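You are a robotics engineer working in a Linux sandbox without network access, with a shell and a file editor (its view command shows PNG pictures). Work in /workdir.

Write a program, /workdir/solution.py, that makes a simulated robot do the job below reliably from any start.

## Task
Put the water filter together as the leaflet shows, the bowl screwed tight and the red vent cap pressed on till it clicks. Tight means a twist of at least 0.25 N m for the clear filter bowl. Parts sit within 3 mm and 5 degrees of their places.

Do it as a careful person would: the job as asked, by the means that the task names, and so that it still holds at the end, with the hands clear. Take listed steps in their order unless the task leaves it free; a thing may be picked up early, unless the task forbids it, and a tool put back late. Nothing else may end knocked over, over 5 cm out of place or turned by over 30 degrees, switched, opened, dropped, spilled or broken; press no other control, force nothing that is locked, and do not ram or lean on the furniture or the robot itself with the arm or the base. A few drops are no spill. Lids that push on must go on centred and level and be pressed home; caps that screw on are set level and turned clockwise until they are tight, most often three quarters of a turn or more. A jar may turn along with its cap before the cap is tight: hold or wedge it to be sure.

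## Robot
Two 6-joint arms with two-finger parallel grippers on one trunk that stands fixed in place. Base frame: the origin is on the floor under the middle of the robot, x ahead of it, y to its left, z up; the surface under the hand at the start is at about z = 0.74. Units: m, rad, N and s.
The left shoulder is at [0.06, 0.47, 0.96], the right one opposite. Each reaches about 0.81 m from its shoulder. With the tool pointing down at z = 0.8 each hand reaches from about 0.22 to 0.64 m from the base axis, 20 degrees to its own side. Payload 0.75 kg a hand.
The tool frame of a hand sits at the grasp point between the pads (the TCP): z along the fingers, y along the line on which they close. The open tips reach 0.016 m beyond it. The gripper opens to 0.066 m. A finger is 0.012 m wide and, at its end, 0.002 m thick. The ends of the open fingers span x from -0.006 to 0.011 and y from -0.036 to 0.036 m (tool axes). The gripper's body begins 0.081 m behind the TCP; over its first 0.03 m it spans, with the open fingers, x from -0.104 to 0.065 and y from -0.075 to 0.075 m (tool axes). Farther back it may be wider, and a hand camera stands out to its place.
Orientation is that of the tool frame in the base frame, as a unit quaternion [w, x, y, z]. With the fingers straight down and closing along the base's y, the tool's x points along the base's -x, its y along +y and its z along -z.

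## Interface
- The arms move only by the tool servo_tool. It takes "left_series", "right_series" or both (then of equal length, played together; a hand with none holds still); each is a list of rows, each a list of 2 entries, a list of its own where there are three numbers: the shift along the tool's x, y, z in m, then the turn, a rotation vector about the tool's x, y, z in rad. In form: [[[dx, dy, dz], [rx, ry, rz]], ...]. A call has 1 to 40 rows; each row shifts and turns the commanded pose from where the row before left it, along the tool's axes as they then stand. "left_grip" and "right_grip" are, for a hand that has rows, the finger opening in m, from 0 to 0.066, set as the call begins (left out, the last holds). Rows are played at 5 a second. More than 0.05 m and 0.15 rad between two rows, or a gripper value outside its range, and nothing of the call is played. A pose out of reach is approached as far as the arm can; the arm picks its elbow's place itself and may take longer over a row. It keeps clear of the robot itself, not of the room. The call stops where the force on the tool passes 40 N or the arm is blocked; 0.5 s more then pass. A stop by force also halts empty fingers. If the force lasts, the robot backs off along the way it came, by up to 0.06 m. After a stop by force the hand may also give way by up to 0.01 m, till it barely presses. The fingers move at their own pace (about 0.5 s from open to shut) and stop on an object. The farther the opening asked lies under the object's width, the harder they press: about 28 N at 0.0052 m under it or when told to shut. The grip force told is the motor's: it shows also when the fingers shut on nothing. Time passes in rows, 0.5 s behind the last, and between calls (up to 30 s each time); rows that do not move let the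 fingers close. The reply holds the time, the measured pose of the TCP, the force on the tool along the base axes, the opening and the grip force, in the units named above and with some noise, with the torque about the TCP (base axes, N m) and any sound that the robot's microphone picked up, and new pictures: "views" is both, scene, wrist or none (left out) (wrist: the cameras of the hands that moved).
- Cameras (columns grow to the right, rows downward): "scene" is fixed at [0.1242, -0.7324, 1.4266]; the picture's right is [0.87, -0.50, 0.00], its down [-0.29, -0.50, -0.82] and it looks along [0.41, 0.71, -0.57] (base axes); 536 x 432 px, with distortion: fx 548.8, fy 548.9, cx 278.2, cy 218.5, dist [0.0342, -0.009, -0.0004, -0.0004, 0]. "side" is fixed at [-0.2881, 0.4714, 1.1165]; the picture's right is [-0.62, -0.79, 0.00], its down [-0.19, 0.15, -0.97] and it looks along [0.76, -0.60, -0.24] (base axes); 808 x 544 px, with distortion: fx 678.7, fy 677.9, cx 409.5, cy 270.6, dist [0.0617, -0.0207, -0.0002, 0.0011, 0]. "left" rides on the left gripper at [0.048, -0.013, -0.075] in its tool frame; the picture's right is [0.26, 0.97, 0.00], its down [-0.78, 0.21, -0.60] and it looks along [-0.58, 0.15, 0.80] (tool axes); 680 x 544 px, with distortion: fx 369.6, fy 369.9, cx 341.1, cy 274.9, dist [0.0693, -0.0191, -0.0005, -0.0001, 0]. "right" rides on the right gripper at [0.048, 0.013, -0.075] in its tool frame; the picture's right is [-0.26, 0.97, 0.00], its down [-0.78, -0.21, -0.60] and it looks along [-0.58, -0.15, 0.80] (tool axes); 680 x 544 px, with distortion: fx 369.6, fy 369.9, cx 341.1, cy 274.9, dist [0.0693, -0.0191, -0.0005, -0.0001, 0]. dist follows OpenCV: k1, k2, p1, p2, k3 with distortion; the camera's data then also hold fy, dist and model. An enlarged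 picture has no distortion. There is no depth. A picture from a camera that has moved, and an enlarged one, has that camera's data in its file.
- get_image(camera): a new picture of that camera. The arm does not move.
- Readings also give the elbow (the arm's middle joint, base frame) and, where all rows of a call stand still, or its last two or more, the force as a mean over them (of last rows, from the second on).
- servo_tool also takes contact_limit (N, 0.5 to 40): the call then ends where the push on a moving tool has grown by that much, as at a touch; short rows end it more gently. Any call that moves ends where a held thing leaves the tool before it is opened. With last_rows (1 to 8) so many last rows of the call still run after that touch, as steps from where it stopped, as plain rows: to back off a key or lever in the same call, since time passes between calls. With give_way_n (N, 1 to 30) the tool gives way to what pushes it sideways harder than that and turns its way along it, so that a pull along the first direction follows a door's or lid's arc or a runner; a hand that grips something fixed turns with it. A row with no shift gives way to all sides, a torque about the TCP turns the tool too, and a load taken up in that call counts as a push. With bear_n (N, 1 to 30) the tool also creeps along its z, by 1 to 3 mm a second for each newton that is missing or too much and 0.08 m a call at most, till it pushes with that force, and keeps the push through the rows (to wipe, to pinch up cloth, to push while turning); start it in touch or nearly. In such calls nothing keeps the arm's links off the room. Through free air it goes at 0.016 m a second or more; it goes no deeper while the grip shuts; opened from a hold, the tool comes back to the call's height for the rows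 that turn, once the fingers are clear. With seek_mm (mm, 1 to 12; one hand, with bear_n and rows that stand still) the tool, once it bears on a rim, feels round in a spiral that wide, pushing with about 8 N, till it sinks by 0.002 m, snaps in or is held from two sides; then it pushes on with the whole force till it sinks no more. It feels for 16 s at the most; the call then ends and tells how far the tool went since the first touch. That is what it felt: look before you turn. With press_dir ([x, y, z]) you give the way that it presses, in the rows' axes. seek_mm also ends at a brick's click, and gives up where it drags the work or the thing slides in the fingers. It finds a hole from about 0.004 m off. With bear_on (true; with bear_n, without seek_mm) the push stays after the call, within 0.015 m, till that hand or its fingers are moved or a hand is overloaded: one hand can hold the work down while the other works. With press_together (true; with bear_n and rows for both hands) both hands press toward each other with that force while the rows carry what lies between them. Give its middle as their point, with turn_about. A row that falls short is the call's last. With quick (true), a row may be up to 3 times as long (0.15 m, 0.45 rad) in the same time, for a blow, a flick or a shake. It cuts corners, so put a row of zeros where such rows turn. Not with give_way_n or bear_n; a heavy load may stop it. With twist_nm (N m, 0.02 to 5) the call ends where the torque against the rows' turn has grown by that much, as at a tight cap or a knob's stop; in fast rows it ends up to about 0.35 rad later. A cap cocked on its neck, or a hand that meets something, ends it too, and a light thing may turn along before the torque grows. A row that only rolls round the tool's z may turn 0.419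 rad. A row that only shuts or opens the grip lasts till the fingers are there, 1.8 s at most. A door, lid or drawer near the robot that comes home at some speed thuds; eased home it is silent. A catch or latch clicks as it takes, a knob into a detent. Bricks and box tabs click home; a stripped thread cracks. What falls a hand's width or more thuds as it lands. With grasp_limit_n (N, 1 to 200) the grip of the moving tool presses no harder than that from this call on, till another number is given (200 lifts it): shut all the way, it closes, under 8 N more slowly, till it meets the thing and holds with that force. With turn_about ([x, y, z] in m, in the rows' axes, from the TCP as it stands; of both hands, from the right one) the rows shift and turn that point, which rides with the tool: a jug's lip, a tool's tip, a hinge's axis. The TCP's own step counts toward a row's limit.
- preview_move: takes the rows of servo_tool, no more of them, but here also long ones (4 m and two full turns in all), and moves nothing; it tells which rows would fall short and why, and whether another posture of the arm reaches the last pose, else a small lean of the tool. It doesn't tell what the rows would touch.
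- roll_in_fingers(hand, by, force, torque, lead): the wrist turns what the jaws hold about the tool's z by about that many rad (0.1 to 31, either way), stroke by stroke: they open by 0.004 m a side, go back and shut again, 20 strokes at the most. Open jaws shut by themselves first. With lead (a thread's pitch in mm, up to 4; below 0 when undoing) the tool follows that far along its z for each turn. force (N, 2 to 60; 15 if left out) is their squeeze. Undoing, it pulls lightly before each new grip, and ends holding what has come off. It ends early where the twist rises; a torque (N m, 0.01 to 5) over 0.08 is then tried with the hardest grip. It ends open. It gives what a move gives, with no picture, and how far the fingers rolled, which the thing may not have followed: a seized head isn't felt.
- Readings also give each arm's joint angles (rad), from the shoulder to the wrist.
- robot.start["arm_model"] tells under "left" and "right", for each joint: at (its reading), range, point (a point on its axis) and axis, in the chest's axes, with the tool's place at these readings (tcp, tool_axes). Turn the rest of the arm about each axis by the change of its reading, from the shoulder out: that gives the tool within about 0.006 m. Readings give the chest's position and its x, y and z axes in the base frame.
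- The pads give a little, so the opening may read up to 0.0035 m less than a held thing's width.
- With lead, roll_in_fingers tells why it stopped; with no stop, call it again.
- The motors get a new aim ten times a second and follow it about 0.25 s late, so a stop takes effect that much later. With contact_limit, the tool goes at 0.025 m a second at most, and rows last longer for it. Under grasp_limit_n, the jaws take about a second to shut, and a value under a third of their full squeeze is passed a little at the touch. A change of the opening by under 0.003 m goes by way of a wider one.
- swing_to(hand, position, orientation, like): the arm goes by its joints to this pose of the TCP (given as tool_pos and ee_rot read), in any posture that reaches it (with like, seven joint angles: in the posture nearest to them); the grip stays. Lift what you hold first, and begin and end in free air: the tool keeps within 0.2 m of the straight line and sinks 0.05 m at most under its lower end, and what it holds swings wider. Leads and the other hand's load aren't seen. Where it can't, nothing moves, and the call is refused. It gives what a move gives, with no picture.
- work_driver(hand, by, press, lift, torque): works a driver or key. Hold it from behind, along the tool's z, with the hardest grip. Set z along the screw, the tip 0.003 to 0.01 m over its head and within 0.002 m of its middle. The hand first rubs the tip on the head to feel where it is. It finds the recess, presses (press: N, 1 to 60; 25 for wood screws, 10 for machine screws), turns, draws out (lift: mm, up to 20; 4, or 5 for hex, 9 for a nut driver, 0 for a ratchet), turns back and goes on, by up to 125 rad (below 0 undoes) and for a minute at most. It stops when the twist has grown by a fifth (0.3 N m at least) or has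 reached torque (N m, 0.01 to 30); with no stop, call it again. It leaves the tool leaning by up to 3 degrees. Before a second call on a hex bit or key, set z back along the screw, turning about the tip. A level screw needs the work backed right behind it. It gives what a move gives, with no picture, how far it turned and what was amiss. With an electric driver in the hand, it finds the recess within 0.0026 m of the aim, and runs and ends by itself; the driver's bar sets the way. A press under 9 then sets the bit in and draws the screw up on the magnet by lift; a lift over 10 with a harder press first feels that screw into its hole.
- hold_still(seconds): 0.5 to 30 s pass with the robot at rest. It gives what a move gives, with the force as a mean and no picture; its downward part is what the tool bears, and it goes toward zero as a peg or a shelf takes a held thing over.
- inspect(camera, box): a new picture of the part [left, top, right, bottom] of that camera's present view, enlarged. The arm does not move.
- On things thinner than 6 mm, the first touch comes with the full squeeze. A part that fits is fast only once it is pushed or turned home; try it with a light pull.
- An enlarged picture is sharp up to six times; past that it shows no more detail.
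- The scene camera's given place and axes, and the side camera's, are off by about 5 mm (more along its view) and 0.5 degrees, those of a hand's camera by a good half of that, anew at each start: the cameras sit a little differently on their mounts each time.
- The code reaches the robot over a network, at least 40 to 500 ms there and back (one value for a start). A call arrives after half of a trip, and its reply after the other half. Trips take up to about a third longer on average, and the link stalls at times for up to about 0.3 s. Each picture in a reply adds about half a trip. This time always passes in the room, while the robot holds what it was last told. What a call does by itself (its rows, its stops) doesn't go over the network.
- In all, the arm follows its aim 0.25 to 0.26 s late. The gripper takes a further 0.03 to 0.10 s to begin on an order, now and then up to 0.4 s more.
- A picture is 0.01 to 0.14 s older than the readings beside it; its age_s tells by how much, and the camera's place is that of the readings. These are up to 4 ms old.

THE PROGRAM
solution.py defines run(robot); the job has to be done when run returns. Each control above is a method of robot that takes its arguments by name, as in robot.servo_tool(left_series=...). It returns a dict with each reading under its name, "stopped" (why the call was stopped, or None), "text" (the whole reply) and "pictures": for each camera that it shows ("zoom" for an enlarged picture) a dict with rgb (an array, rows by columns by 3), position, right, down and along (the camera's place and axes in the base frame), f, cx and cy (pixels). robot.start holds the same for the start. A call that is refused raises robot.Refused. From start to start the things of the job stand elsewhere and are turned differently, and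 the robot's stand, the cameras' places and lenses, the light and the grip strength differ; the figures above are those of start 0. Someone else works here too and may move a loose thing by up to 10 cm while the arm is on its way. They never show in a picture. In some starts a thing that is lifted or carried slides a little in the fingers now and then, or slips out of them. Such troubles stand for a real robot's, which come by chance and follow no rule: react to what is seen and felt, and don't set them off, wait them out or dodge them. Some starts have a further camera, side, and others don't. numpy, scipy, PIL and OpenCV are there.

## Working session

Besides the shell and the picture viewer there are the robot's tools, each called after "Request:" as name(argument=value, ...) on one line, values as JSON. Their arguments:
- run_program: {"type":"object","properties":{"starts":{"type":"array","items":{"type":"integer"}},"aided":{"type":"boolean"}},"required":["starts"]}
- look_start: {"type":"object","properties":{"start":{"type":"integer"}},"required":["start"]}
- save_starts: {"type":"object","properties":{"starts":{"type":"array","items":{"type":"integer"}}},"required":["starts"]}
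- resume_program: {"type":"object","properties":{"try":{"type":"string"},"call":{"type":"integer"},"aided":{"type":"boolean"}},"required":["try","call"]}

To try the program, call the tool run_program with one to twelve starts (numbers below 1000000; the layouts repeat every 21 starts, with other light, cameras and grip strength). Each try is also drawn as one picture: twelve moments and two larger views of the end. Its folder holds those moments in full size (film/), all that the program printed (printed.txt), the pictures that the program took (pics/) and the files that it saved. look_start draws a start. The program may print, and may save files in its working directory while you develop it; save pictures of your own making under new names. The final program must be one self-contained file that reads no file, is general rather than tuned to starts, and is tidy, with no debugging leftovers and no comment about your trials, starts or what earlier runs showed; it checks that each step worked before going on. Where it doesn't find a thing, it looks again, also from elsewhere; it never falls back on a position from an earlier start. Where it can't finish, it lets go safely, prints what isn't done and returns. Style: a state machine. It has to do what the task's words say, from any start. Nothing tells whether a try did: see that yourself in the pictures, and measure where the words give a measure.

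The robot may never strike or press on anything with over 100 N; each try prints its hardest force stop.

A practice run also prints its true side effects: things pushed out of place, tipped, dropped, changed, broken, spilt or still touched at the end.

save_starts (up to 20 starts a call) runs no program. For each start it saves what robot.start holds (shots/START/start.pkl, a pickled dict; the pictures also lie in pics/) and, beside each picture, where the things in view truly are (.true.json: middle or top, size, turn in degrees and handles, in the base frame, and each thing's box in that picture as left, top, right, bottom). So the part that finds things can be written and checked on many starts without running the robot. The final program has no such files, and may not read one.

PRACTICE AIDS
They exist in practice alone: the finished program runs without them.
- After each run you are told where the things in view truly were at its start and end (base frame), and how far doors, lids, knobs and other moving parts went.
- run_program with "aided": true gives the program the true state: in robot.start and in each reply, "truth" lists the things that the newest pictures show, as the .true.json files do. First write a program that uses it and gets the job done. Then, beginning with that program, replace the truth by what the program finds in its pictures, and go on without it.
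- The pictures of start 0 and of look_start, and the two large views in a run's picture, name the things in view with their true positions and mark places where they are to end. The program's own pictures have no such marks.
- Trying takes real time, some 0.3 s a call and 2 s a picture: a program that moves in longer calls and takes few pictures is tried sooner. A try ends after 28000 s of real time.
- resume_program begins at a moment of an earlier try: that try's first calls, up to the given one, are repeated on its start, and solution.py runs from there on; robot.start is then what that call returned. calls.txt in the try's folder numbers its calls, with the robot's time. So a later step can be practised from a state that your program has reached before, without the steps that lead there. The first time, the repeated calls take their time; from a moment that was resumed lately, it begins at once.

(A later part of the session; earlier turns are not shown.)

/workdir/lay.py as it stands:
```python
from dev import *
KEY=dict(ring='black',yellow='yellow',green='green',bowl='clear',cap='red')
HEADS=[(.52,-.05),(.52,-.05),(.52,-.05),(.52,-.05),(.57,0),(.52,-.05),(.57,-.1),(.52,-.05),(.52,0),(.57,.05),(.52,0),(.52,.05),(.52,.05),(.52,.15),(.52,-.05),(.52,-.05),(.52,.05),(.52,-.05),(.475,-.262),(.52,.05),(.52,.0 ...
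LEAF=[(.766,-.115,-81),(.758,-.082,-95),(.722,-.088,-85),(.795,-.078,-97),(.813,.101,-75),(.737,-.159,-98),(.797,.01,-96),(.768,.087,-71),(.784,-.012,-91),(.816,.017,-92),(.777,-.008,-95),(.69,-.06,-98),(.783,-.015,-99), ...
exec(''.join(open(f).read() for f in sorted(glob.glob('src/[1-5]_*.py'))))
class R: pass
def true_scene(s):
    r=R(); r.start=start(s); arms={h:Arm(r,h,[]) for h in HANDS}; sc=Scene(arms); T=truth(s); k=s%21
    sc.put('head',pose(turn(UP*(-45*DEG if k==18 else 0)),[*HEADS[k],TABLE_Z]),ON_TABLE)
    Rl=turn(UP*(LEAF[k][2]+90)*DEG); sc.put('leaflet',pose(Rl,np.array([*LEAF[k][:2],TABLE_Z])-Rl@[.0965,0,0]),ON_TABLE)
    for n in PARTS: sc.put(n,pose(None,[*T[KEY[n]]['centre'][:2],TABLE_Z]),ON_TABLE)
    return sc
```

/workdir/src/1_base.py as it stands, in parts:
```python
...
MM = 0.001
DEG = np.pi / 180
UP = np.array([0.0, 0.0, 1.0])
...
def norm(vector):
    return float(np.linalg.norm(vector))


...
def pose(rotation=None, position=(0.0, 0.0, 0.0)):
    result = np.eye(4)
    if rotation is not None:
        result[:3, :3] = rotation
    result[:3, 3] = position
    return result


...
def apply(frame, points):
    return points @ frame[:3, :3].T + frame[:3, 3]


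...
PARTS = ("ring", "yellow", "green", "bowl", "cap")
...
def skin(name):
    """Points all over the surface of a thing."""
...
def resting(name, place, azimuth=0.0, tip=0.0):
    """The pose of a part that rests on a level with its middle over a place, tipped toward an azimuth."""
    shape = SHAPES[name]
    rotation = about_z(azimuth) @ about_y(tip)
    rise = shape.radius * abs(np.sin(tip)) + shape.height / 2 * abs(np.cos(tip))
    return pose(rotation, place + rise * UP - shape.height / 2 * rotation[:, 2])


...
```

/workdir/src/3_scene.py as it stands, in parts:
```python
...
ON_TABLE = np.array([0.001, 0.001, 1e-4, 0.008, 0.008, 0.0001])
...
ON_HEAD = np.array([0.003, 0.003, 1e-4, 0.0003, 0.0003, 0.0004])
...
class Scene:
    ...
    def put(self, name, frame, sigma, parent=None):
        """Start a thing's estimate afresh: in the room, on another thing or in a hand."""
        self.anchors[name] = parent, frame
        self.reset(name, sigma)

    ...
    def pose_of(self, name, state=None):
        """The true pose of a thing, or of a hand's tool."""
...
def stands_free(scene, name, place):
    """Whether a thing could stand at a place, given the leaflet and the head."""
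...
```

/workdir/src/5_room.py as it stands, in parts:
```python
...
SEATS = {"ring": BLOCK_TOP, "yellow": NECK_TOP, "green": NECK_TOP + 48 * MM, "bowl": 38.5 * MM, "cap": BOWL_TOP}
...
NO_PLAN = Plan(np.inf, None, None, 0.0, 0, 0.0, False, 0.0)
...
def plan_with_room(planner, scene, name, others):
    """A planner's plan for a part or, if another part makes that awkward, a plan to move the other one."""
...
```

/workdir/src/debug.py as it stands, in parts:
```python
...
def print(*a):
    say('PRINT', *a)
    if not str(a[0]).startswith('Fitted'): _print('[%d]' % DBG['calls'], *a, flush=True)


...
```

```bash
cd /workdir && cat > t25.py <<'E'
from lay import *
import sys,time
rng=np.random.default_rng(int(sys.argv[1])); name=sys.argv[2]; res=[]
for k in range(int(sys.argv[3])):
    s=rng.integers(21); sc=true_scene(s)
    for n in PARTS[:PARTS.index(name)]: sc.put(n,pose(None,SEATS[n]*UP),ON_HEAD,'head')
    H=sc.pose_of('head')
    while True:
        d=np.array([rng.uniform(-.12,.10),rng.uniform(-.14,.14),0]); p=apply(H,d); tip=rng.choice([0,90,90,180]); az=rng.uniform(-np.pi,np.pi)
        f=resting(name,p,az,tip*DEG); pts=apply(f,skin(name))
        oth=np.vstack([apply(sc.pose_of(o),skin(o)) for o in sc.anchors if o!=name])
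        if stands_free(sc,name,p) and (abs(d[0])>.04 or abs(d[1])>.052) and np.linalg.norm(pts[::3,None]-oth,axis=2).min()>.005: break
    sc.put(name,f,ON_TABLE); later=list(PARTS[PARTS.index(name)+1:])
    P=plan_with_room(plan_righting if tip else plan_carry,sc,name,later)
    res.append(P is not NO_PLAN)
    if P is NO_PLAN: print(s,name,np.round(d[:2]/MM),tip,round(az/DEG),flush=True)
print(name,np.mean(res))
E
export OMP_NUM_THREADS=1; (timeout 550 python3 t25.py 1 cap 60 > tmp/o1 2>&1 & timeout 550 python3 t25.py 2 green 50 > tmp/o2 2>&1; wait); cat tmp/o1 tmp/o2
```

```text
9 cap [  89. -100.] 90 162
17 cap [ 53. -55.] 90 -17
0 cap [92. 63.] 90 -80
18 cap [-16. -63.] 180 52
5 cap [21. 85.] 180 -126
1 cap [65. 63.] 90 -19
12 cap [50. 82.] 90 35
15 cap [82. 53.] 90 -152
10 cap [ 53. -57.] 0 97
12 cap [94. 35.] 90 70
11 cap [54. 29.] 90 84
20 cap [28. 97.] 90 -172
cap 0.8
17 green [-54.  88.] 90 -147
7 green [ 40. -87.] 90 -160
20 green [ 70. -17.] 90 141
2 green [ 79. 103.] 90 106
5 green [95. 32.] 0 -149
14 green [ 32. 110.] 90 -125
16 green [ 80. -64.] 90 -95
6 green [ 64. -42.] 90 -162
17 green [ 77. -55.] 90 160
green 0.82
```

```bash
cd /workdir && cat build.sh && wc -l src/*.py && ls runs | tail -5
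```

```text
#!/bin/sh
# ./build.sh        -> final solution.py ; ./build.sh dev [exp.py] -> with debug layer
cd /workdir; cat src/[1-9]_*.py > solution.py
[ "$1" = dev ] && cat src/debug.py $2 >> solution.py
python3 -m py_compile solution.py && wc -l solution.py
   249 src/1_base.py
   279 src/2_vision.py
   397 src/3_scene.py
   190 src/4_arm.py
   393 src/5_room.py
   176 src/6_cell.py
   580 src/7_job.py
   208 src/debug.py
   225 src/v0.py
  2697 total
050_start1011
050_start1012
050_start1013
050_start1015
050_start1016
```

```bash
cd /workdir && cat src/7_job.py
```

```text
# ---------------------------------------------------------------- the job

# Where else a hand's camera looks for a missing thing: x, y to its own side, z, azimuth and lean.
LOOKOUTS = [(0.28, 0.20, 1.02, 0, -15), (0.44, 0.30, 0.99, -65, 10), (0.30, 0.34, 1.0, 20, 0), (0.40, 0.14, 1.02, -10, 5)]
MOVED_ON_TABLE = np.array([0.0, 0.0, 0.0, 0.008, 0.008, 0.0])
SLID_IN_HAND = np.array([0.12, 0.12, 1e-4, 0.003, 0.003, 0.005])
LEFT_ON_HEAD = np.array([0.03, 0.03, 1e-4, 0.001, 0.001, 0.003])
TIGHT_TWIST, AIMED_TWIST = 0.25, 0.38
MOST_SETBACKS, MOST_ROUNDS = 14, 40


class Job:
    """The state machine. Each state is a method that does one step, checks it and returns the next state."""

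    def __init__(self, robot):
        self.cell = Cell(robot)
        self.scene = self.cell.scene
        self.to_do = list(PARTS)
        self.fallen = set()
        self.plan = NO_PLAN
        self.rounds = 0
        self.pickup = self.taken = None
        self.turned = self.twist = 0.0

    def run(self):
        state, setbacks = self.begin, 0
        while state:
            try:
                state = state()
            except (Trouble, self.cell.robot.Refused) as trouble:
                print("Setback: %s." % trouble)
                setbacks += 1
                state = self.recover if setbacks < MOST_SETBACKS else self.give_up

    # -------- what the states share

    @property
    def arm(self):
        return self.cell.arms[self.plan.hand]

    @property
    def tool(self):
        return self.scene.pose_of(self.plan.hand)

    @property
    def title(self):
        return SHAPES[self.plan.name].title

    def holds_part(self):
        width = HOLDS[self.plan.name].width
        return abs(self.arm.opening - width) < min(0.5 * width, 0.005)

    def is_loaded(self):
        name, hand = self.plan.name, self.plan.hand
        return name in self.scene.anchors and self.scene.parent(name) == hand and self.holds_part()

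    def snapped(self):
        """Whether the cap was heard to snap on, and has not been heard to pop off since."""
        heard = " ".join(self.cell.sounds)
        return max(heard.rfind("snap"), heard.rfind("click")) > heard.rfind("pop")

    def standing(self, names):
        return [name for name in names if name in self.scene.anchors and name not in self.fallen]

    def above_head(self, height):
        return apply(self.scene.pose_of("head"), height * UP)

    def on_head(self, name):
        """The pose of a part in the head's frame."""
        return inverse(self.scene.pose_of("head")) @ self.scene.pose_of(name)

    def stands_at(self, name, height):
        frame = self.on_head(name)
        return norm(frame[:3, 3] - height * UP) < 2.5 * MM and tilt_of(frame) < 4 * DEG

    def underside(self):
        """How far the lowest point of the part is above the table."""
        return lowest(SHAPES[self.plan.name].pieces[:1], self.scene.pose_of(self.plan.name)) - TABLE_Z

    def carrying(self, frame, rise):
        """The tool's pose that brings the held part to some height above a pose."""
        return bringing(self.scene.local(self.plan.name), shifted(frame, rise * UP), self.plan.place_azimuth)

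    def over_head(self, height, back=0.0):
        return shifted(self.carrying(self.scene.pose_of("head"), height), -back * heading(self.plan.place_azimuth))

    def hover(self, height, tolerance):
        self.cell.settle(self.plan.hand, self.over_head(height), tolerance, self.scene.local(self.plan.name)[:3, 3])

    def find_bearings(self, view):
        """Refine where a view's camera is from the assembly in it."""
        fitted = [name for name in PARTS if name not in self.to_do]
        for name in ["head"] + (["bowl"] if "bowl" in fitted else fitted[1:]):
            self.scene.observe(view, name, surprise=4.0)
        return view

    def own_view(self):
        return self.find_bearings(self.cell.look(self.plan.hand))

    def close_views(self, cameras, name):
        """Enlarged views of the assembly and a part, from those of the cameras that have both in sight."""
        return [self.find_bearings(view) for view in self.cell.close_ups(cameras, "head", name)]

    def side_views(self):
        return self.close_views([other_hand(self.plan.hand)], self.plan.name)

    def see_load(self, from_side=False):
        """Check that the part is still held, and see how it sits in the fingers. Returns whether it was seen."""
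        name, hand = self.plan.name, self.plan.hand
        views = [self.own_view()]
        if not self.holds_part():
            raise Trouble("the %s has slipped out of the fingers" % self.title)
        self.scene.loosen(name, 0.25 * IN_HAND)
        seen = self.scene.observe(views[0], name, surprise=3.5)
        if from_side or not seen:
            views += self.side_views()
        if seen:
            for view in views[1:]:
                self.scene.track(view, name, SLID_IN_HAND)
            return True
        pad = MM * np.array(HOLDS[name].pad) * [1, self.plan.side, 1]
        slid = [(about(pad, about_y(pivot * DEG)) @ self.taken @ pose(None, -slide * SHAPES[name].height * UP), SLID_IN_HAND)
                for pivot in (0, -18, 18, -36, 36) for slide in (0.0, 0.15, 0.3, 0.45)]
        return self.scene.recognise(views, name, [(self.scene.local(name), IN_HAND)] + slid, hand)

    def look_at_load(self, from_side=False):
        """Make sure that the part still sits well enough in the fingers to be fitted."""
        if not self.see_load(from_side):
            raise Trouble("the %s is not seen where it was taken" % self.title)
        slip = inverse(self.taken) @ self.scene.local(self.plan.name)
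        held = HOLDS[self.plan.name].height * MM * UP
        if tilt_of(slip) > 14 * DEG or norm(apply(slip, held) - held) > 0.009:
            raise Trouble("the %s has slid in the fingers" % self.title)

    def let_go(self, frame, sigma, parent=None):
        """Open the fingers, note where the part was left, and draw the hand back."""
        name = self.plan.name
        self.arm.follow([self.arm.joints], **{self.plan.hand + "_grip": HOLDS[name].opening})
        self.arm.grip(HOLDS[name].opening)
        self.scene.put(name, frame, sigma, parent)
        self.cell.move_freely(self.plan.hand, backed(self.tool, 0.08 if name == "bowl" else 0.06))

    def take_in(self, views):
        """Bring the head and the loose parts up to date with some views. Returns what is missing."""
        for name in ["head"] + self.to_do:
            known = name in self.scene.anchors
            if known and (any([self.scene.observe(view, name) for view in views]) or name == "head"):
                continue
            last_seen = self.scene.pose_of(name) if known else None
            if (find_fallen if name in self.fallen else find_upright)(self.scene, views, name):
                for view in views:
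                    self.scene.observe(view, name)
            elif known:
                self.scene.put(name, last_seen, ON_TABLE)
        return [name for name in ["head"] + self.to_do if name not in self.scene.anchors]

    # -------- finding and choosing

    def begin(self):
        for hand in HANDS:
            self.cell.park(hand)
        views = self.cell.first_views + [self.cell.look(hand) for hand in HANDS]
        find_leaflet(self.scene, views)
        missing = self.take_in(views)
        find_leaflet(self.scene, views)  # The things just found have told where the cameras truly are.
        return self.survey if missing else self.choose

    def survey(self):
        self.plan = NO_PLAN
        return self.search if self.take_in(self.cell.look_all()) else self.choose

    def search(self):
        """Look from other places until nothing is missing."""
        for (x, y, z, azimuth, lean), hand in product(LOOKOUTS, HANDS):
            arm = self.cell.arms[hand]
            goal = pose(leaning(arm.side * azimuth * DEG, lean * DEG), [x, arm.side * y, z])
            self.cell.park(other_hand(hand))
            if strain(arm, goal) < np.inf and Room(self.scene, hand, WIDE_OPEN).clearance(goal) > 0.02:
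                self.cell.travel(hand, goal, WIDE_OPEN)
                views = [self.cell.look(hand), self.cell.look("scene")]
                if "head" not in self.scene.anchors:
                    find_leaflet(self.scene, self.cell.first_views + views)
                if not self.take_in(views):
                    break
        self.fallen |= set(self.to_do[:1]) - set(self.scene.anchors)
        for name in ("head", self.to_do[0]):
            if name not in self.scene.anchors:
                raise Trouble("the %s is not to be seen" % SHAPES[name].title)
        return self.choose

    def choose(self):
        name = self.to_do[0]
        self.rounds += 1
        if self.rounds > MOST_ROUNDS:
            return self.give_up
        if self.fallen & set(self.scene.anchors):
            return self.examine_fallen
        if name == "ring" and round_a_pipe(self.scene):
            return self.examine_ring
        self.plan = plan_next(self.scene, name, self.standing(self.to_do[1:]))
        if self.plan is NO_PLAN:
            self.scene.forget(name)
            raise Trouble("no hand can get at the %s" % SHAPES[name].title)
        return self.approach

    def examine_ring(self):
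        """Look closely at a ring that seems chained to a pipe. Only force would get it off."""
        if not any([self.scene.observe(view, "ring") for view in self.close_views(self.cell.casts, "ring")]):
            self.scene.forget("ring")
            raise Trouble("the ring is not where it seemed to be")
        if not round_a_pipe(self.scene):
            return self.choose
        print("The seal ring lies round a pipe that is fixed at both ends, and cannot be taken off it.")
        return self.give_up

    def examine_fallen(self):
        """See closely how a part has come to rest and, unless it stands on the table, plan to stand it up."""
        name = min(self.fallen & set(self.scene.anchors), key=PARTS.index)
        views = self.cell.close_ups(self.cell.casts, name)
        if not find_fallen(self.scene, views, name):
            return self.search
        frame = self.scene.pose_of(name)
        if name in MARKED_END and seems_reversed(self.scene, views, name):
            frame = frame @ pose(about_y(np.pi), SHAPES[name].height * UP)
        if tilt_of(frame) < 10 * DEG and frame[2, 3] < TABLE_Z + 0.005:
            self.fallen.remove(name)
            self.scene.put(name, let_down(name, frame), 0.3 * ON_TABLE)
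            return self.choose
        self.scene.put(name, frame, 0.3 * ASKEW)
        self.plan = plan_with_room(plan_righting, self.scene, name, self.standing(self.to_do))
        if self.plan is NO_PLAN:
            raise Trouble("no hand can get at the %s where it has fallen" % SHAPES[name].title)
        return self.approach

    # -------- taking and carrying

    def approach(self):
        """Bring the open fingers round the part, looking at it on the way."""
        name, hand = self.plan.name, self.plan.hand
        self.pickup = self.scene.pose_of(name)[:3, 3]
        slack = ASKEW if name in self.fallen else MOVED_ON_TABLE

        def grasp():
            return holding(name, self.scene.pose_of(name), self.plan.pick_azimuth, self.plan.lean, self.plan.side)

        def look():
            if not self.scene.track(self.own_view(), name, slack):
                self.scene.forget(name)
                raise Trouble("the %s is not where it was" % self.title)
            if norm(self.scene.pose_of(name)[:3, 3] - self.pickup) > 0.015:
                raise Trouble("the %s stands elsewhere than was planned for" % self.title)

        self.cell.park(other_hand(hand))
        self.cell.travel(hand, standing_off(name, grasp(), self.plan.steep), HOLDS[name].opening)
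        self.scene.loosen(name, 0.15 * slack)
        look()
        self.cell.settle(hand, backed(grasp(), 0.085 if name == "bowl" else 0.03, self.plan.steep), 2 * MM)
        look()
        self.cell.settle(hand, grasp(), 1.3 * MM)
        return self.lift

    def lift(self):
        name, hand = self.plan.name, self.plan.hand
        self.arm.grip(0.0)
        self.cell.sounds.clear()
        if not self.holds_part():
            raise Trouble("the fingers did not close on the %s" % self.title)
        local = inverse(self.tool) @ self.scene.pose_of(name)
        squared = turn_between(local[:3, 2], unit(local[:3, 2] * [1, 0, 1]))
        self.taken = about(MM * np.array(HOLDS[name].pad) * [1, 0, 1], squared) @ local
        self.scene.put(name, self.taken, IN_HAND * [1, 1, 1, 2, 2, 2] if name == "ring" else IN_HAND, hand)
        self.cell.move_freely(hand, shifted(self.tool, 0.03 * UP))
        self.look_at_load()
        return self.carry if self.plan.rest is None else self.set_down

    def set_down(self):
        """Take the held part clear of the assembly, and put it down on the table."""
        name, hand, rest = self.plan.name, self.plan.hand, self.plan.rest
        if norm(self.on_head(name)[:2, 3]) < 0.03:
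            self.cell.move_freely(hand, shifted(self.tool, max(ENTRIES[name] + 0.015 - self.underside(), 0.005) * UP), step=0.006)
        if self.cell.miss(hand, self.carrying(rest, 0.0)) > 0.02:
            self.cell.travel(hand, self.carrying(rest, 0.03))
            self.see_load()
        if self.underside() > 0.01:
            self.cell.settle(hand, self.carrying(rest, 0.008), 2 * MM)
        self.cell.move(hand, shifted(self.carrying(rest, -0.002), self.arm.bias), step=0.003)
        self.let_go(let_down(name, self.scene.pose_of(name)), 0.3 * ON_TABLE)
        if not self.scene.track(self.cell.look(hand), name, MOVED_ON_TABLE):
            self.scene.forget(name)
        return self.survey

    def carry(self):
        """Bring the held part over the assembly, and line it up by what the hands' cameras see of both."""
        top = ENTRIES[self.plan.name]
        self.cell.travel(self.plan.hand, self.over_head(top + 0.014, 0.07))
        self.look_at_load()
        self.hover(top + 0.012, 2 * MM)
        self.look_at_load(from_side=True)
        return {"ring": self.fit_ring, "bowl": self.fit_bowl, "cap": self.fit_cap}.get(self.plan.name, self.fit_cartridge)

    # -------- fitting

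    def enter(self, top, depth, needed):
        """Lower the held part over something that ends at a height.

        Each landing on the rim rules out a patch of places for the opening; the next try aims at the likeliest one left.
        """
        name, hand = self.plan.name, self.plan.hand
        axes = about_z(self.plan.place_azimuth)[:, :2]
        offsets = MM * np.stack(np.meshgrid(*[np.arange(-4, 4.1, 0.25)] * 2), -1)
        belief = (1 + ((offsets / [1.2 * MM, 0.8 * MM]) ** 2).sum(-1) / 4) ** -3
        self.hover(top + 0.006, 0.9 * MM)
        for _ in range(14):
            aim = offsets.reshape(-1, 2)[cv2.GaussianBlur(belief, (0, 0), 3).argmax()]
            shift = self.arm.bias + axes @ aim
            self.cell.move(hand, shifted(self.over_head(top + 0.01), shift), shifted(self.over_head(top - depth), shift), step=0.003)
            self.look_at_load(from_side=True)
            landed = axes.T @ (self.scene.pose_of(name)[:3, 3] - self.above_head(top))
            if self.on_head(name)[2, 3] < top - needed and norm(landed) < (1.2 * MM if name == "ring" else 4 * MM):
                return
            belief *= 1 - 0.85 * np.exp(-(np.linalg.norm(offsets - landed, axis=-1) / MM) ** 4)
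            self.arm.bias = np.clip(self.arm.bias + 0.4 * axes @ (aim - landed), -5 * MM, 5 * MM)
        raise Trouble("the %s does not go on" % self.title)

    def leave_on_head(self, height):
        self.let_go(pose(None, height * UP), LEFT_ON_HEAD, "head")

    def seen_at(self, height):
        """Whether the hands' cameras show the part level on the head at a height. If so, it is noted there."""
        name = self.plan.name
        views = [self.own_view()] + self.side_views()
        if not any([self.scene.observe(view, name) for view in views]) or not self.stands_at(name, height):
            return False
        self.scene.put(name, pose(None, height * UP), ON_HEAD, "head")
        return True

    def fit_ring(self):
        """The finger inside the ring cannot follow it down the neck, so the ring slides the rest of the way."""
        self.hover(NECK_TOP + 0.01, 1.5 * MM)
        self.look_at_load(from_side=True)
        self.enter(NECK_TOP, 0.002, 0.0)
        self.leave_on_head(SEATS["ring"])
        return self.check

    def fit_cartridge(self):
        seat = SEATS[self.plan.name]
        self.enter(TUBE_TOP, 0.009, 0.0035)
        self.cell.move(self.plan.hand, shifted(self.over_head(seat - 0.002), self.arm.bias), step=0.006)
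        self.leave_on_head(seat)
        return self.check

    def fit_bowl(self):
        self.hover(TUBE_TOP - 0.002, 1.2 * MM)
        self.hover(NECK_TOP + 0.012, 1.5 * MM)
        self.look_at_load(from_side=True)
        self.enter(NECK_TOP, 0.009, 0.004)
        self.turned = self.twist = 0.0
        self.leave_on_head(THREAD_START)
        if not self.seen_at(THREAD_START):
            raise Trouble("the bowl does not sit level on the neck")
        return self.screw

    def round_bowl(self, azimuth):
        """The tool's pose with the fingers round the bowl, as deep as that has been screwed."""
        height = max(THREAD_START - THREAD_PITCH * self.turned / (2 * np.pi), SEATS["bowl"])
        return turning(self.above_head(height), azimuth, self.plan.lean)

    def reach_round_bowl(self, plan):
        """Bring the open fingers round the bowl on its neck. Strokes go from the pick to the place azimuth."""
        if plan is NO_PLAN:
            raise Trouble("no hand can turn the bowl")
        self.plan = plan
        goal = self.round_bowl((plan.pick_azimuth + plan.place_azimuth) / 2)
        if self.cell.miss(plan.hand, goal) > 0.03:
            self.cell.park(other_hand(plan.hand))
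            self.cell.travel(plan.hand, backed(goal, 0.075), WIDE_OPEN)
            self.scene.observe(self.own_view(), "bowl", surprise=4.0)
        self.cell.settle(plan.hand, self.round_bowl((plan.pick_azimuth + plan.place_azimuth) / 2), 2 * MM)

    def grip_bowl(self):
        """Swing the open fingers back to where a stroke begins, and shut them. Returns the tool's pose."""
        first = self.plan.pick_azimuth
        azimuth = first - wrap(first - azimuth_of(self.tool[:3, 2]))
        swing = np.linspace(azimuth, first, int(abs(first - azimuth) / (6 * DEG)) + 2)
        if not self.arm.synced:
            self.arm.sync()
        self.cell.sweep(self.plan.hand, [self.round_bowl(azimuth) for azimuth in swing])
        self.arm.grip(0.0)
        if not self.holds_part():
            raise Trouble("the fingers did not close on the bowl")
        return self.tool

    def turn_bowl(self, start, angles, sink=0.0, **options):
        """Turn the gripping hand clockwise from a pose, through some angles. Returns by how much it fell short."""
        before = self.tool
        goals = [shifted(about(self.above_head(0.0), about_z(-angle)) @ start, -sink * ramp(angle, 0, 25 * DEG) * UP) for angle in angles]
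        self.cell.sweep(self.plan.hand, goals, **options)
        self.turned -= turn_vector(self.tool[:3, :3] @ before[:3, :3].T)[2]
        return turn_vector(self.tool[:3, :3] @ goals[-1][:3, :3].T)[2]

    def release_bowl(self):
        self.arm.push(0.0, **{self.plan.hand + "_grip": WIDE_OPEN})

    def screw(self):
        """Turn the bowl stroke by stroke, until it resists or is near the end of its thread."""
        self.reach_round_bowl(plan_strokes(self.scene, 1.0, np.pi))
        short = 0.0
        while short < 2 * DEG and self.turned < THREAD_LENGTH - 20 * DEG:
            angle = min(self.plan.pick_azimuth - self.plan.place_azimuth, THREAD_LENGTH - 12 * DEG - self.turned)
            angles = np.linspace(0, angle, round(angle / (4 * DEG)) + 1)[1:]
            short = self.turn_bowl(self.grip_bowl(), angles, sink=0.003, twist_nm=AIMED_TWIST)
            self.release_bowl()
        return self.tighten

    def tighten(self):
        """Turn on in small steps. The soft joints act as a spring: how far the hand falls short measures the twist."""
        self.reach_round_bowl(plan_strokes(self.scene, 12.0, 45 * DEG))
        for _ in range(8):
            start, twists = self.grip_bowl(), [0.0]
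            for angle in np.arange(4 * DEG, self.plan.pick_azimuth - self.plan.place_azimuth, 4 * DEG):
                short = self.turn_bowl(start, [angle - 2 * DEG, angle])
                if not self.arm.synced:
                    break
                twists.append(short / self.arm.give())
                self.twist = max(self.twist, np.mean(twists[-2:]))
                if self.twist > AIMED_TWIST:
                    break
            self.release_bowl()
            if self.twist > AIMED_TWIST:
                break
            if max(twists) < 0.5 * TIGHT_TWIST and self.turned < THREAD_LENGTH - 20 * DEG:
                return self.screw
        if self.twist < TIGHT_TWIST:
            raise Trouble("the bowl turns without getting tight")
        self.leave_on_head(SEATS["bowl"])
        return self.check

    def press_cap(self):
        """Press harder and harder, until the cap clicks."""
        for force in (5, 8, 12, 16, 21):
            if not self.snapped():
                self.arm.push(force)

    def fit_cap(self):
        self.enter(ENTRIES["cap"], 0.007, 0.003)
        if not self.snapped():
            self.cell.move(self.plan.hand, shifted(self.over_head(SEATS["cap"] - 0.002), self.arm.bias), step=0.003)
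        self.press_cap()
        self.arm.push(1.0, **{self.plan.hand + "_grip": HOLDS["cap"].opening})
        self.leave_on_head(SEATS["cap"])
        return self.check

    def check(self):
        """See that the part just left on the head is at home."""
        if not self.seen_at(SEATS[self.plan.name]):
            raise Trouble("the %s is not seen in its place" % self.title)
        return self.tick_off

    def tick_off(self):
        if self.plan.name == "cap" and not self.snapped():
            raise Trouble("the cap has not clicked on")
        self.to_do.remove(self.plan.name)
        self.fallen.discard(self.plan.name)
        print("Fitted: %s." % self.title)
        self.plan = NO_PLAN
        return self.survey if self.to_do else self.finish

    # -------- setbacks and the end

    def recover(self):
        """Choose a way on, by where the part of the failed step is."""
        name, hand = self.plan.name, self.plan.hand
        if hand is None:
            return self.survey
        parent = self.scene.parent(name) if name in self.scene.anchors else None
        if parent and norm(self.scene.pose_of(name)[:3, 3] - self.pickup) > 0.05:
            self.scene.mishaps.append((hand, self.above_head(0.0), self.plan.place_azimuth))
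        else:
            self.scene.mishaps.append((hand, self.pickup, self.plan.pick_azimuth))
        if self.is_loaded():
            return self.put_back
        if parent or sum(norm(place - self.pickup) < 0.02 for _, place, _ in self.scene.mishaps) > 1:
            self.fallen.add(name)
        if parent == hand:
            self.scene.forget(name)
        self.withdraw()
        return self.review if parent and name == self.to_do[0] else self.survey

    def withdraw(self):
        """Open the fingers, and take the hand up and away."""
        hand = self.plan.hand
        self.arm.push(0.0, **{hand + "_grip": max(HOLDS[self.plan.name].opening, min(self.arm.opening, WIDE_OPEN))})
        self.cell.move(hand, backed(self.tool, 0.03, steep=True))
        self.cell.park(hand)

    def put_back(self):
        """Choose where to put the held part down, so as to take it afresh."""
        name, hand = self.plan.name, self.plan.hand
        if self.underside() < 0.035 and norm(self.on_head(name)[:2, 3]) > 0.065:
            azimuth, rest = azimuth_of(self.tool[:3, 1]) - 90 * DEG, let_down(name, self.scene.pose_of(name))
        else:
            room = Room(self.scene, hand, HOLDS[name].opening, other_arm=False)
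            _, azimuth, rest = best_rest(room, name, self.scene.local(name), free_rests(self.scene, name))
        if rest is None:
            raise Trouble("there is no place to put the %s down" % self.title)
        self.plan = replace(self.plan, place_azimuth=azimuth, rest=rest)
        return self.set_down

    def review(self):
        """See whether the part that was let go or lost is on the head, and whether it is at home there."""
        name = self.plan.name
        self.scene.put(name, pose(None, ENTRIES[name] * UP), LEFT_ON_HEAD, "head")
        self.cell.park(other_hand(self.plan.hand))
        views = self.close_views(self.cell.casts, name)
        highest = NECK_TOP if name in ("ring", "bowl") else ENTRIES[name]
        frames = [pose(None, height * UP) for height in np.arange(SEATS[name], highest + 0.004, 0.005)]
        if name == "ring":
            frames += [resting(name, 35 * MM * UP, azimuth * DEG, 18 * DEG) for azimuth in range(0, 360, 45)]
        guesses = [(frame, LEFT_ON_HEAD * [2, 2, 1, 2, 2, 1]) for frame in frames]
        if not self.scene.recognise(views, name, guesses, "head") or tilt_of(self.on_head(name)) > 24 * DEG:
            self.scene.forget(name)
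            return self.survey
        if self.stands_at(name, SEATS[name]) and {"bowl": self.twist >= TIGHT_TWIST, "cap": self.snapped()}.get(name, True):
            self.scene.put(name, pose(None, SEATS[name] * UP), ON_HEAD, "head")
            return self.tick_off
        if name != "bowl":
            return self.press_home
        self.turned = max(THREAD_START - self.on_head(name)[2, 3] - 1.5 * MM, 0.0) / THREAD_PITCH * 2 * np.pi
        self.twist = 0.0
        return self.screw

    def press_home(self):
        """Push a part that has stuck on its way down with both fingertips."""
        name = self.plan.name
        plan = plan_press(self.scene, name)
        if plan is NO_PLAN:
            raise Trouble("no hand can press the %s down" % self.title)
        self.plan = plan
        frame = self.on_head(name)
        clear = max(frame[2, 3] + SHAPES[name].radius * np.sin(tilt_of(frame)), NECK_TOP - SHAPES[name].height) + 0.008

        def over(height):
            return pressing(name, self.above_head(height), plan.place_azimuth, plan.lean)

        self.cell.park(other_hand(plan.hand))
        self.cell.travel(plan.hand, over(clear + 0.012), PRESS_OPENINGS[name])
        self.own_view()
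        self.cell.settle(plan.hand, over(clear), 0.8 * MM, FINGERTIP)
        self.cell.move(plan.hand, shifted(over(SEATS[name] - 0.002), self.arm.bias), step=0.003)
        if name == "cap":
            self.press_cap()
        elif self.cell.miss(plan.hand, over(SEATS[name]), FINGERTIP) > 2 * MM:
            self.arm.push(10.0)
            self.cell.move(plan.hand, shifted(over(SEATS[name] - 0.002), self.arm.bias), step=0.003)
        self.scene.put(name, pose(None, SEATS[name] * UP), LEFT_ON_HEAD, "head")
        self.cell.move_freely(plan.hand, over(clear), step=0.006)
        self.cell.move_freely(plan.hand, backed(self.tool, 0.05))
        return self.check

    def finish(self):
        for hand in HANDS:
            self.cell.park(hand)
        print("The filter is put together.")

    def give_up(self):
        """Put down what is held, take the hands away and tell what is left."""
        with suppress(Trouble, self.cell.robot.Refused):
            if self.is_loaded():
                self.put_back()
                self.set_down()
        with suppress(Trouble, self.cell.robot.Refused):
            if self.plan.hand:
                self.withdraw()
        print("Not done: %s." % (", ".join(SHAPES[name].title for name in self.to_do) or "taking the hands away"))


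def run(robot):
    Job(robot).run()
```

```bash
cd /workdir && ./build.sh dev && cat v.sh && mkdir -p bak/050 && cp src/*.py bak/050/
```

```text
2472 solution.py
#!/bin/sh
# ./v.sh RUN [from to] : brief log, or the full one between two calls
f=$(ls -d /workdir/runs/$1* | tail -1)/log.txt
if [ -n "$2" ]; then awk -v a=$2 -v b=$3 '{ if (match($0,/^\[ *[0-9]+/)) n=substr($0,2,RLENGTH-1)+0; if (n>=a && n<=b) print }' $f | cut -c1-190
else grep -E "STATE (approach|fit|screw|search|set_down|recover|give|review)|TROUBLE|!!|push|prove_tight M|Not done|Traceback|Error" $f | cut -c1-170; fi
```

Request:
run_program(starts=[2021,2030,2020,3004,3005,3006], aided=true)

```text
start 2021: the program ran to its end; ended at 600 s after 264 calls; force stops 0; side effects: none; picture: runs/051_start2021/film.png
truly, at the start (base frame, m): black seal ring middle [0.409, 0.059, 0.744], turned -46.0 degrees; yellow softener cartridge middle [0.425, -0.219, 0.764], turned -5.0 degrees; green carbon cartridge middle [0.624, 0.151, 0.756], turned 133.0 degrees; clear filter bowl middle [0.505, -0.314, 0.799], turned 102.0 degrees; red vent cap middle [0.464, 0.242, 0.748], turned -8.0 degrees
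truly, at the end (base frame, m): black seal ring middle [0.52, -0.05, 0.774], turned -44.0 degrees; yellow softener cartridge middle [0.52, -0.05, 0.817], turned 24.0 degrees; green carbon cartridge middle [0.52, -0.049, 0.857], turned 138.0 degrees; clear filter bowl middle [0.52, -0.05, 0.838], turned 92.0 degrees; red vent cap middle [0.52, -0.05, 0.896], turned -27.0 degrees
[42] Setback: the yellow softener cartridge is not where it was.
[264] The filter is put together.

start 2030: the program ran to its end; ended at 598 s after 261 calls; force stops 0; side effects: none; picture: runs/051_start2030/film.png
truly, at the start (base frame, m): black seal ring middle [0.358, -0.038, 0.744], turned 62.0 degrees; yellow softener cartridge middle [0.469, 0.088, 0.764], turned 117.0 degrees; green carbon cartridge middle [0.681, 0.184, 0.756], turned 126.0 degrees; clear filter bowl middle [0.402, -0.265, 0.799], turned 39.0 degrees; red vent cap middle [0.47, 0.287, 0.748], turned -17.0 degrees
truly, at the end (base frame, m): black seal ring middle [0.52, -0.05, 0.774], turned 96.0 degrees; yellow softener cartridge middle [0.52, -0.049, 0.817], turned 109.0 degrees; green carbon cartridge middle [0.52, -0.049, 0.857], turned 87.0 degrees; clear filter bowl middle [0.52, -0.05, 0.838], turned 21.0 degrees; red vent cap middle [0.52, -0.05, 0.896], turned -36.0 degrees; leaflet middle [0.671, -0.114, 0.873], turned -97.0 degrees
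[261] The filter is put together.

start 2020: the program ran to its end; ended at 1081 s after 451 calls; force stops 2, the hardest at 40 N; side effects: none; picture: runs/051_start2020/film.png
truly, at the start (base frame, m): black seal ring middle [0.496, -0.176, 0.744], turned 107.0 degrees; yellow softener cartridge middle [0.396, 0.061, 0.764], turned 160.0 degrees; green carbon cartridge middle [0.373, 0.256, 0.756], turned 98.0 degrees; clear filter bowl middle [0.48, -0.282, 0.799], turned -53.0 degrees; red vent cap middle [0.451, 0.329, 0.748], turned 8.0 degrees
truly, at the end (base frame, m): black seal ring middle [0.57, 0.0, 0.774], turned 125.0 degrees; yellow softener cartridge middle [0.57, 0.0, 0.817], turned 160.0 degrees; green carbon cartridge middle [0.57, -0.001, 0.857], turned 90.0 degrees; clear filter bowl middle [0.57, 0.0, 0.838], turned -51.0 degrees; red vent cap middle [0.57, 0.0, 0.896], turned -14.0 degrees
[41] Setback: the black seal ring is not seen in its place.
[59] Setback: the left hand is held back.
[78] Setback: the black seal ring is not seen in its place.
[99] Setback: the black seal ring is not seen in its place.
[117] Setback: the right hand is held back.
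[136] Setback: the black seal ring is not seen in its place.
[213] Setback: the yellow softener cartridge is not where it was.
[451] The filter is put together.

start 3004: the program ran to its end; ended at 707 s after 288 calls; force stops 0; side effects: none; picture: runs/051_start3004/film.png
truly, at the start (base frame, m): black seal ring middle [0.425, -0.067, 0.744], turned 76.0 degrees; yellow softener cartridge middle [0.362, -0.223, 0.764], turned 169.0 degrees; green carbon cartridge middle [0.48, 0.313, 0.756], turned 60.0 degrees; clear filter bowl middle [0.584, -0.244, 0.799], turned -175.0 degrees; red vent cap middle [0.516, 0.242, 0.748], turned 163.0 degrees
truly, at the end (base frame, m): black seal ring middle [0.52, -0.05, 0.774], turned 86.0 degrees; yellow softener cartridge middle [0.521, -0.05, 0.817], turned 109.0 degrees; green carbon cartridge middle [0.52, -0.05, 0.857], turned 32.0 degrees; clear filter bowl middle [0.52, -0.05, 0.838], turned -179.0 degrees; red vent cap middle [0.52, -0.05, 0.896], turned 142.0 degrees
[53] Setback: the yellow softener cartridge is not where it was.
[70] Setback: the yellow softener cartridge has slid in the fingers.
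[288] The filter is put together.

start 3005: the program ran to its end; ended at 781 s after 284 calls; force stops 3, the hardest at 40 N; side effects: none; picture: runs/051_start3005/film.png
truly, at the start (base frame, m): black seal ring middle [0.526, 0.053, 0.744], turned 8.0 degrees; yellow softener cartridge middle [0.463, -0.242, 0.764], turned -161.0 degrees; green carbon cartridge middle [0.436, 0.084, 0.756], turned 95.0 degrees; clear filter bowl middle [0.43, -0.038, 0.799], turned -157.0 degrees; red vent cap middle [0.375, 0.084, 0.748], turned -101.0 degrees
truly, at the end (base frame, m): black seal ring middle [0.51, 0.053, 0.745], turned 12.0 degrees; yellow softener cartridge middle [0.463, -0.242, 0.764], turned -161.0 degrees; green carbon cartridge middle [0.436, 0.084, 0.756], turned 95.0 degrees; clear filter bowl middle [0.356, -0.025, 0.799], turned -162.0 degrees; red vent cap middle [0.375, 0.084, 0.748], turned -101.0 degrees
[14] Setback: the left hand is held back.
[32] Setback: the left hand is held back.
[51] Setback: the black seal ring has slid in the fingers.
[69] Setback: the black seal ring has slid in the fingers.
[85] Setback: the left hand is held back.
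[105] Setback: the black seal ring has slid in the fingers.
[123] Setback: the black seal ring has slid in the fingers.
[141] Setback: the black seal ring has slid in the fingers.
[174] Setback: the black seal ring has slid in the fingers.
[204] Setback: the black seal ring is not seen where it was taken.
[205] Setback: the left hand was stopped on its way.
[231] Setback: the black seal ring has slid in the fingers.
[268] Setback: the black seal ring is not where it was.
[281] Setback: the black seal ring is not where it was.
[284] Not done: black seal ring, yellow softener cartridge, green carbon cartridge, clear filter bowl, red vent cap.

start 3006: the program ran to its end; ended at 646 s after 249 calls; force stops 0; side effects: none; picture: runs/051_start3006/film.png
truly, at the start (base frame, m): black seal ring middle [0.495, -0.262, 0.744], turned -175.0 degrees; yellow softener cartridge middle [0.342, 0.0, 0.764], turned 80.0 degrees; green carbon cartridge middle [0.459, 0.038, 0.756], turned -147.0 degrees; clear filter bowl middle [0.558, -0.144, 0.799], turned 142.0 degrees; red vent cap middle [0.565, 0.143, 0.748], turned 162.0 degrees
truly, at the end (base frame, m): black seal ring middle [0.52, -0.051, 0.774], turned -176.0 degrees; yellow softener cartridge middle [0.52, -0.049, 0.817], turned 71.0 degrees; green carbon cartridge middle [0.521, -0.05, 0.857], turned -180.0 degrees; clear filter bowl middle [0.52, -0.05, 0.838], turned 135.0 degrees; red vent cap middle [0.52, -0.05, 0.896], turned 172.0 degrees
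[249] The filter is put together.
```

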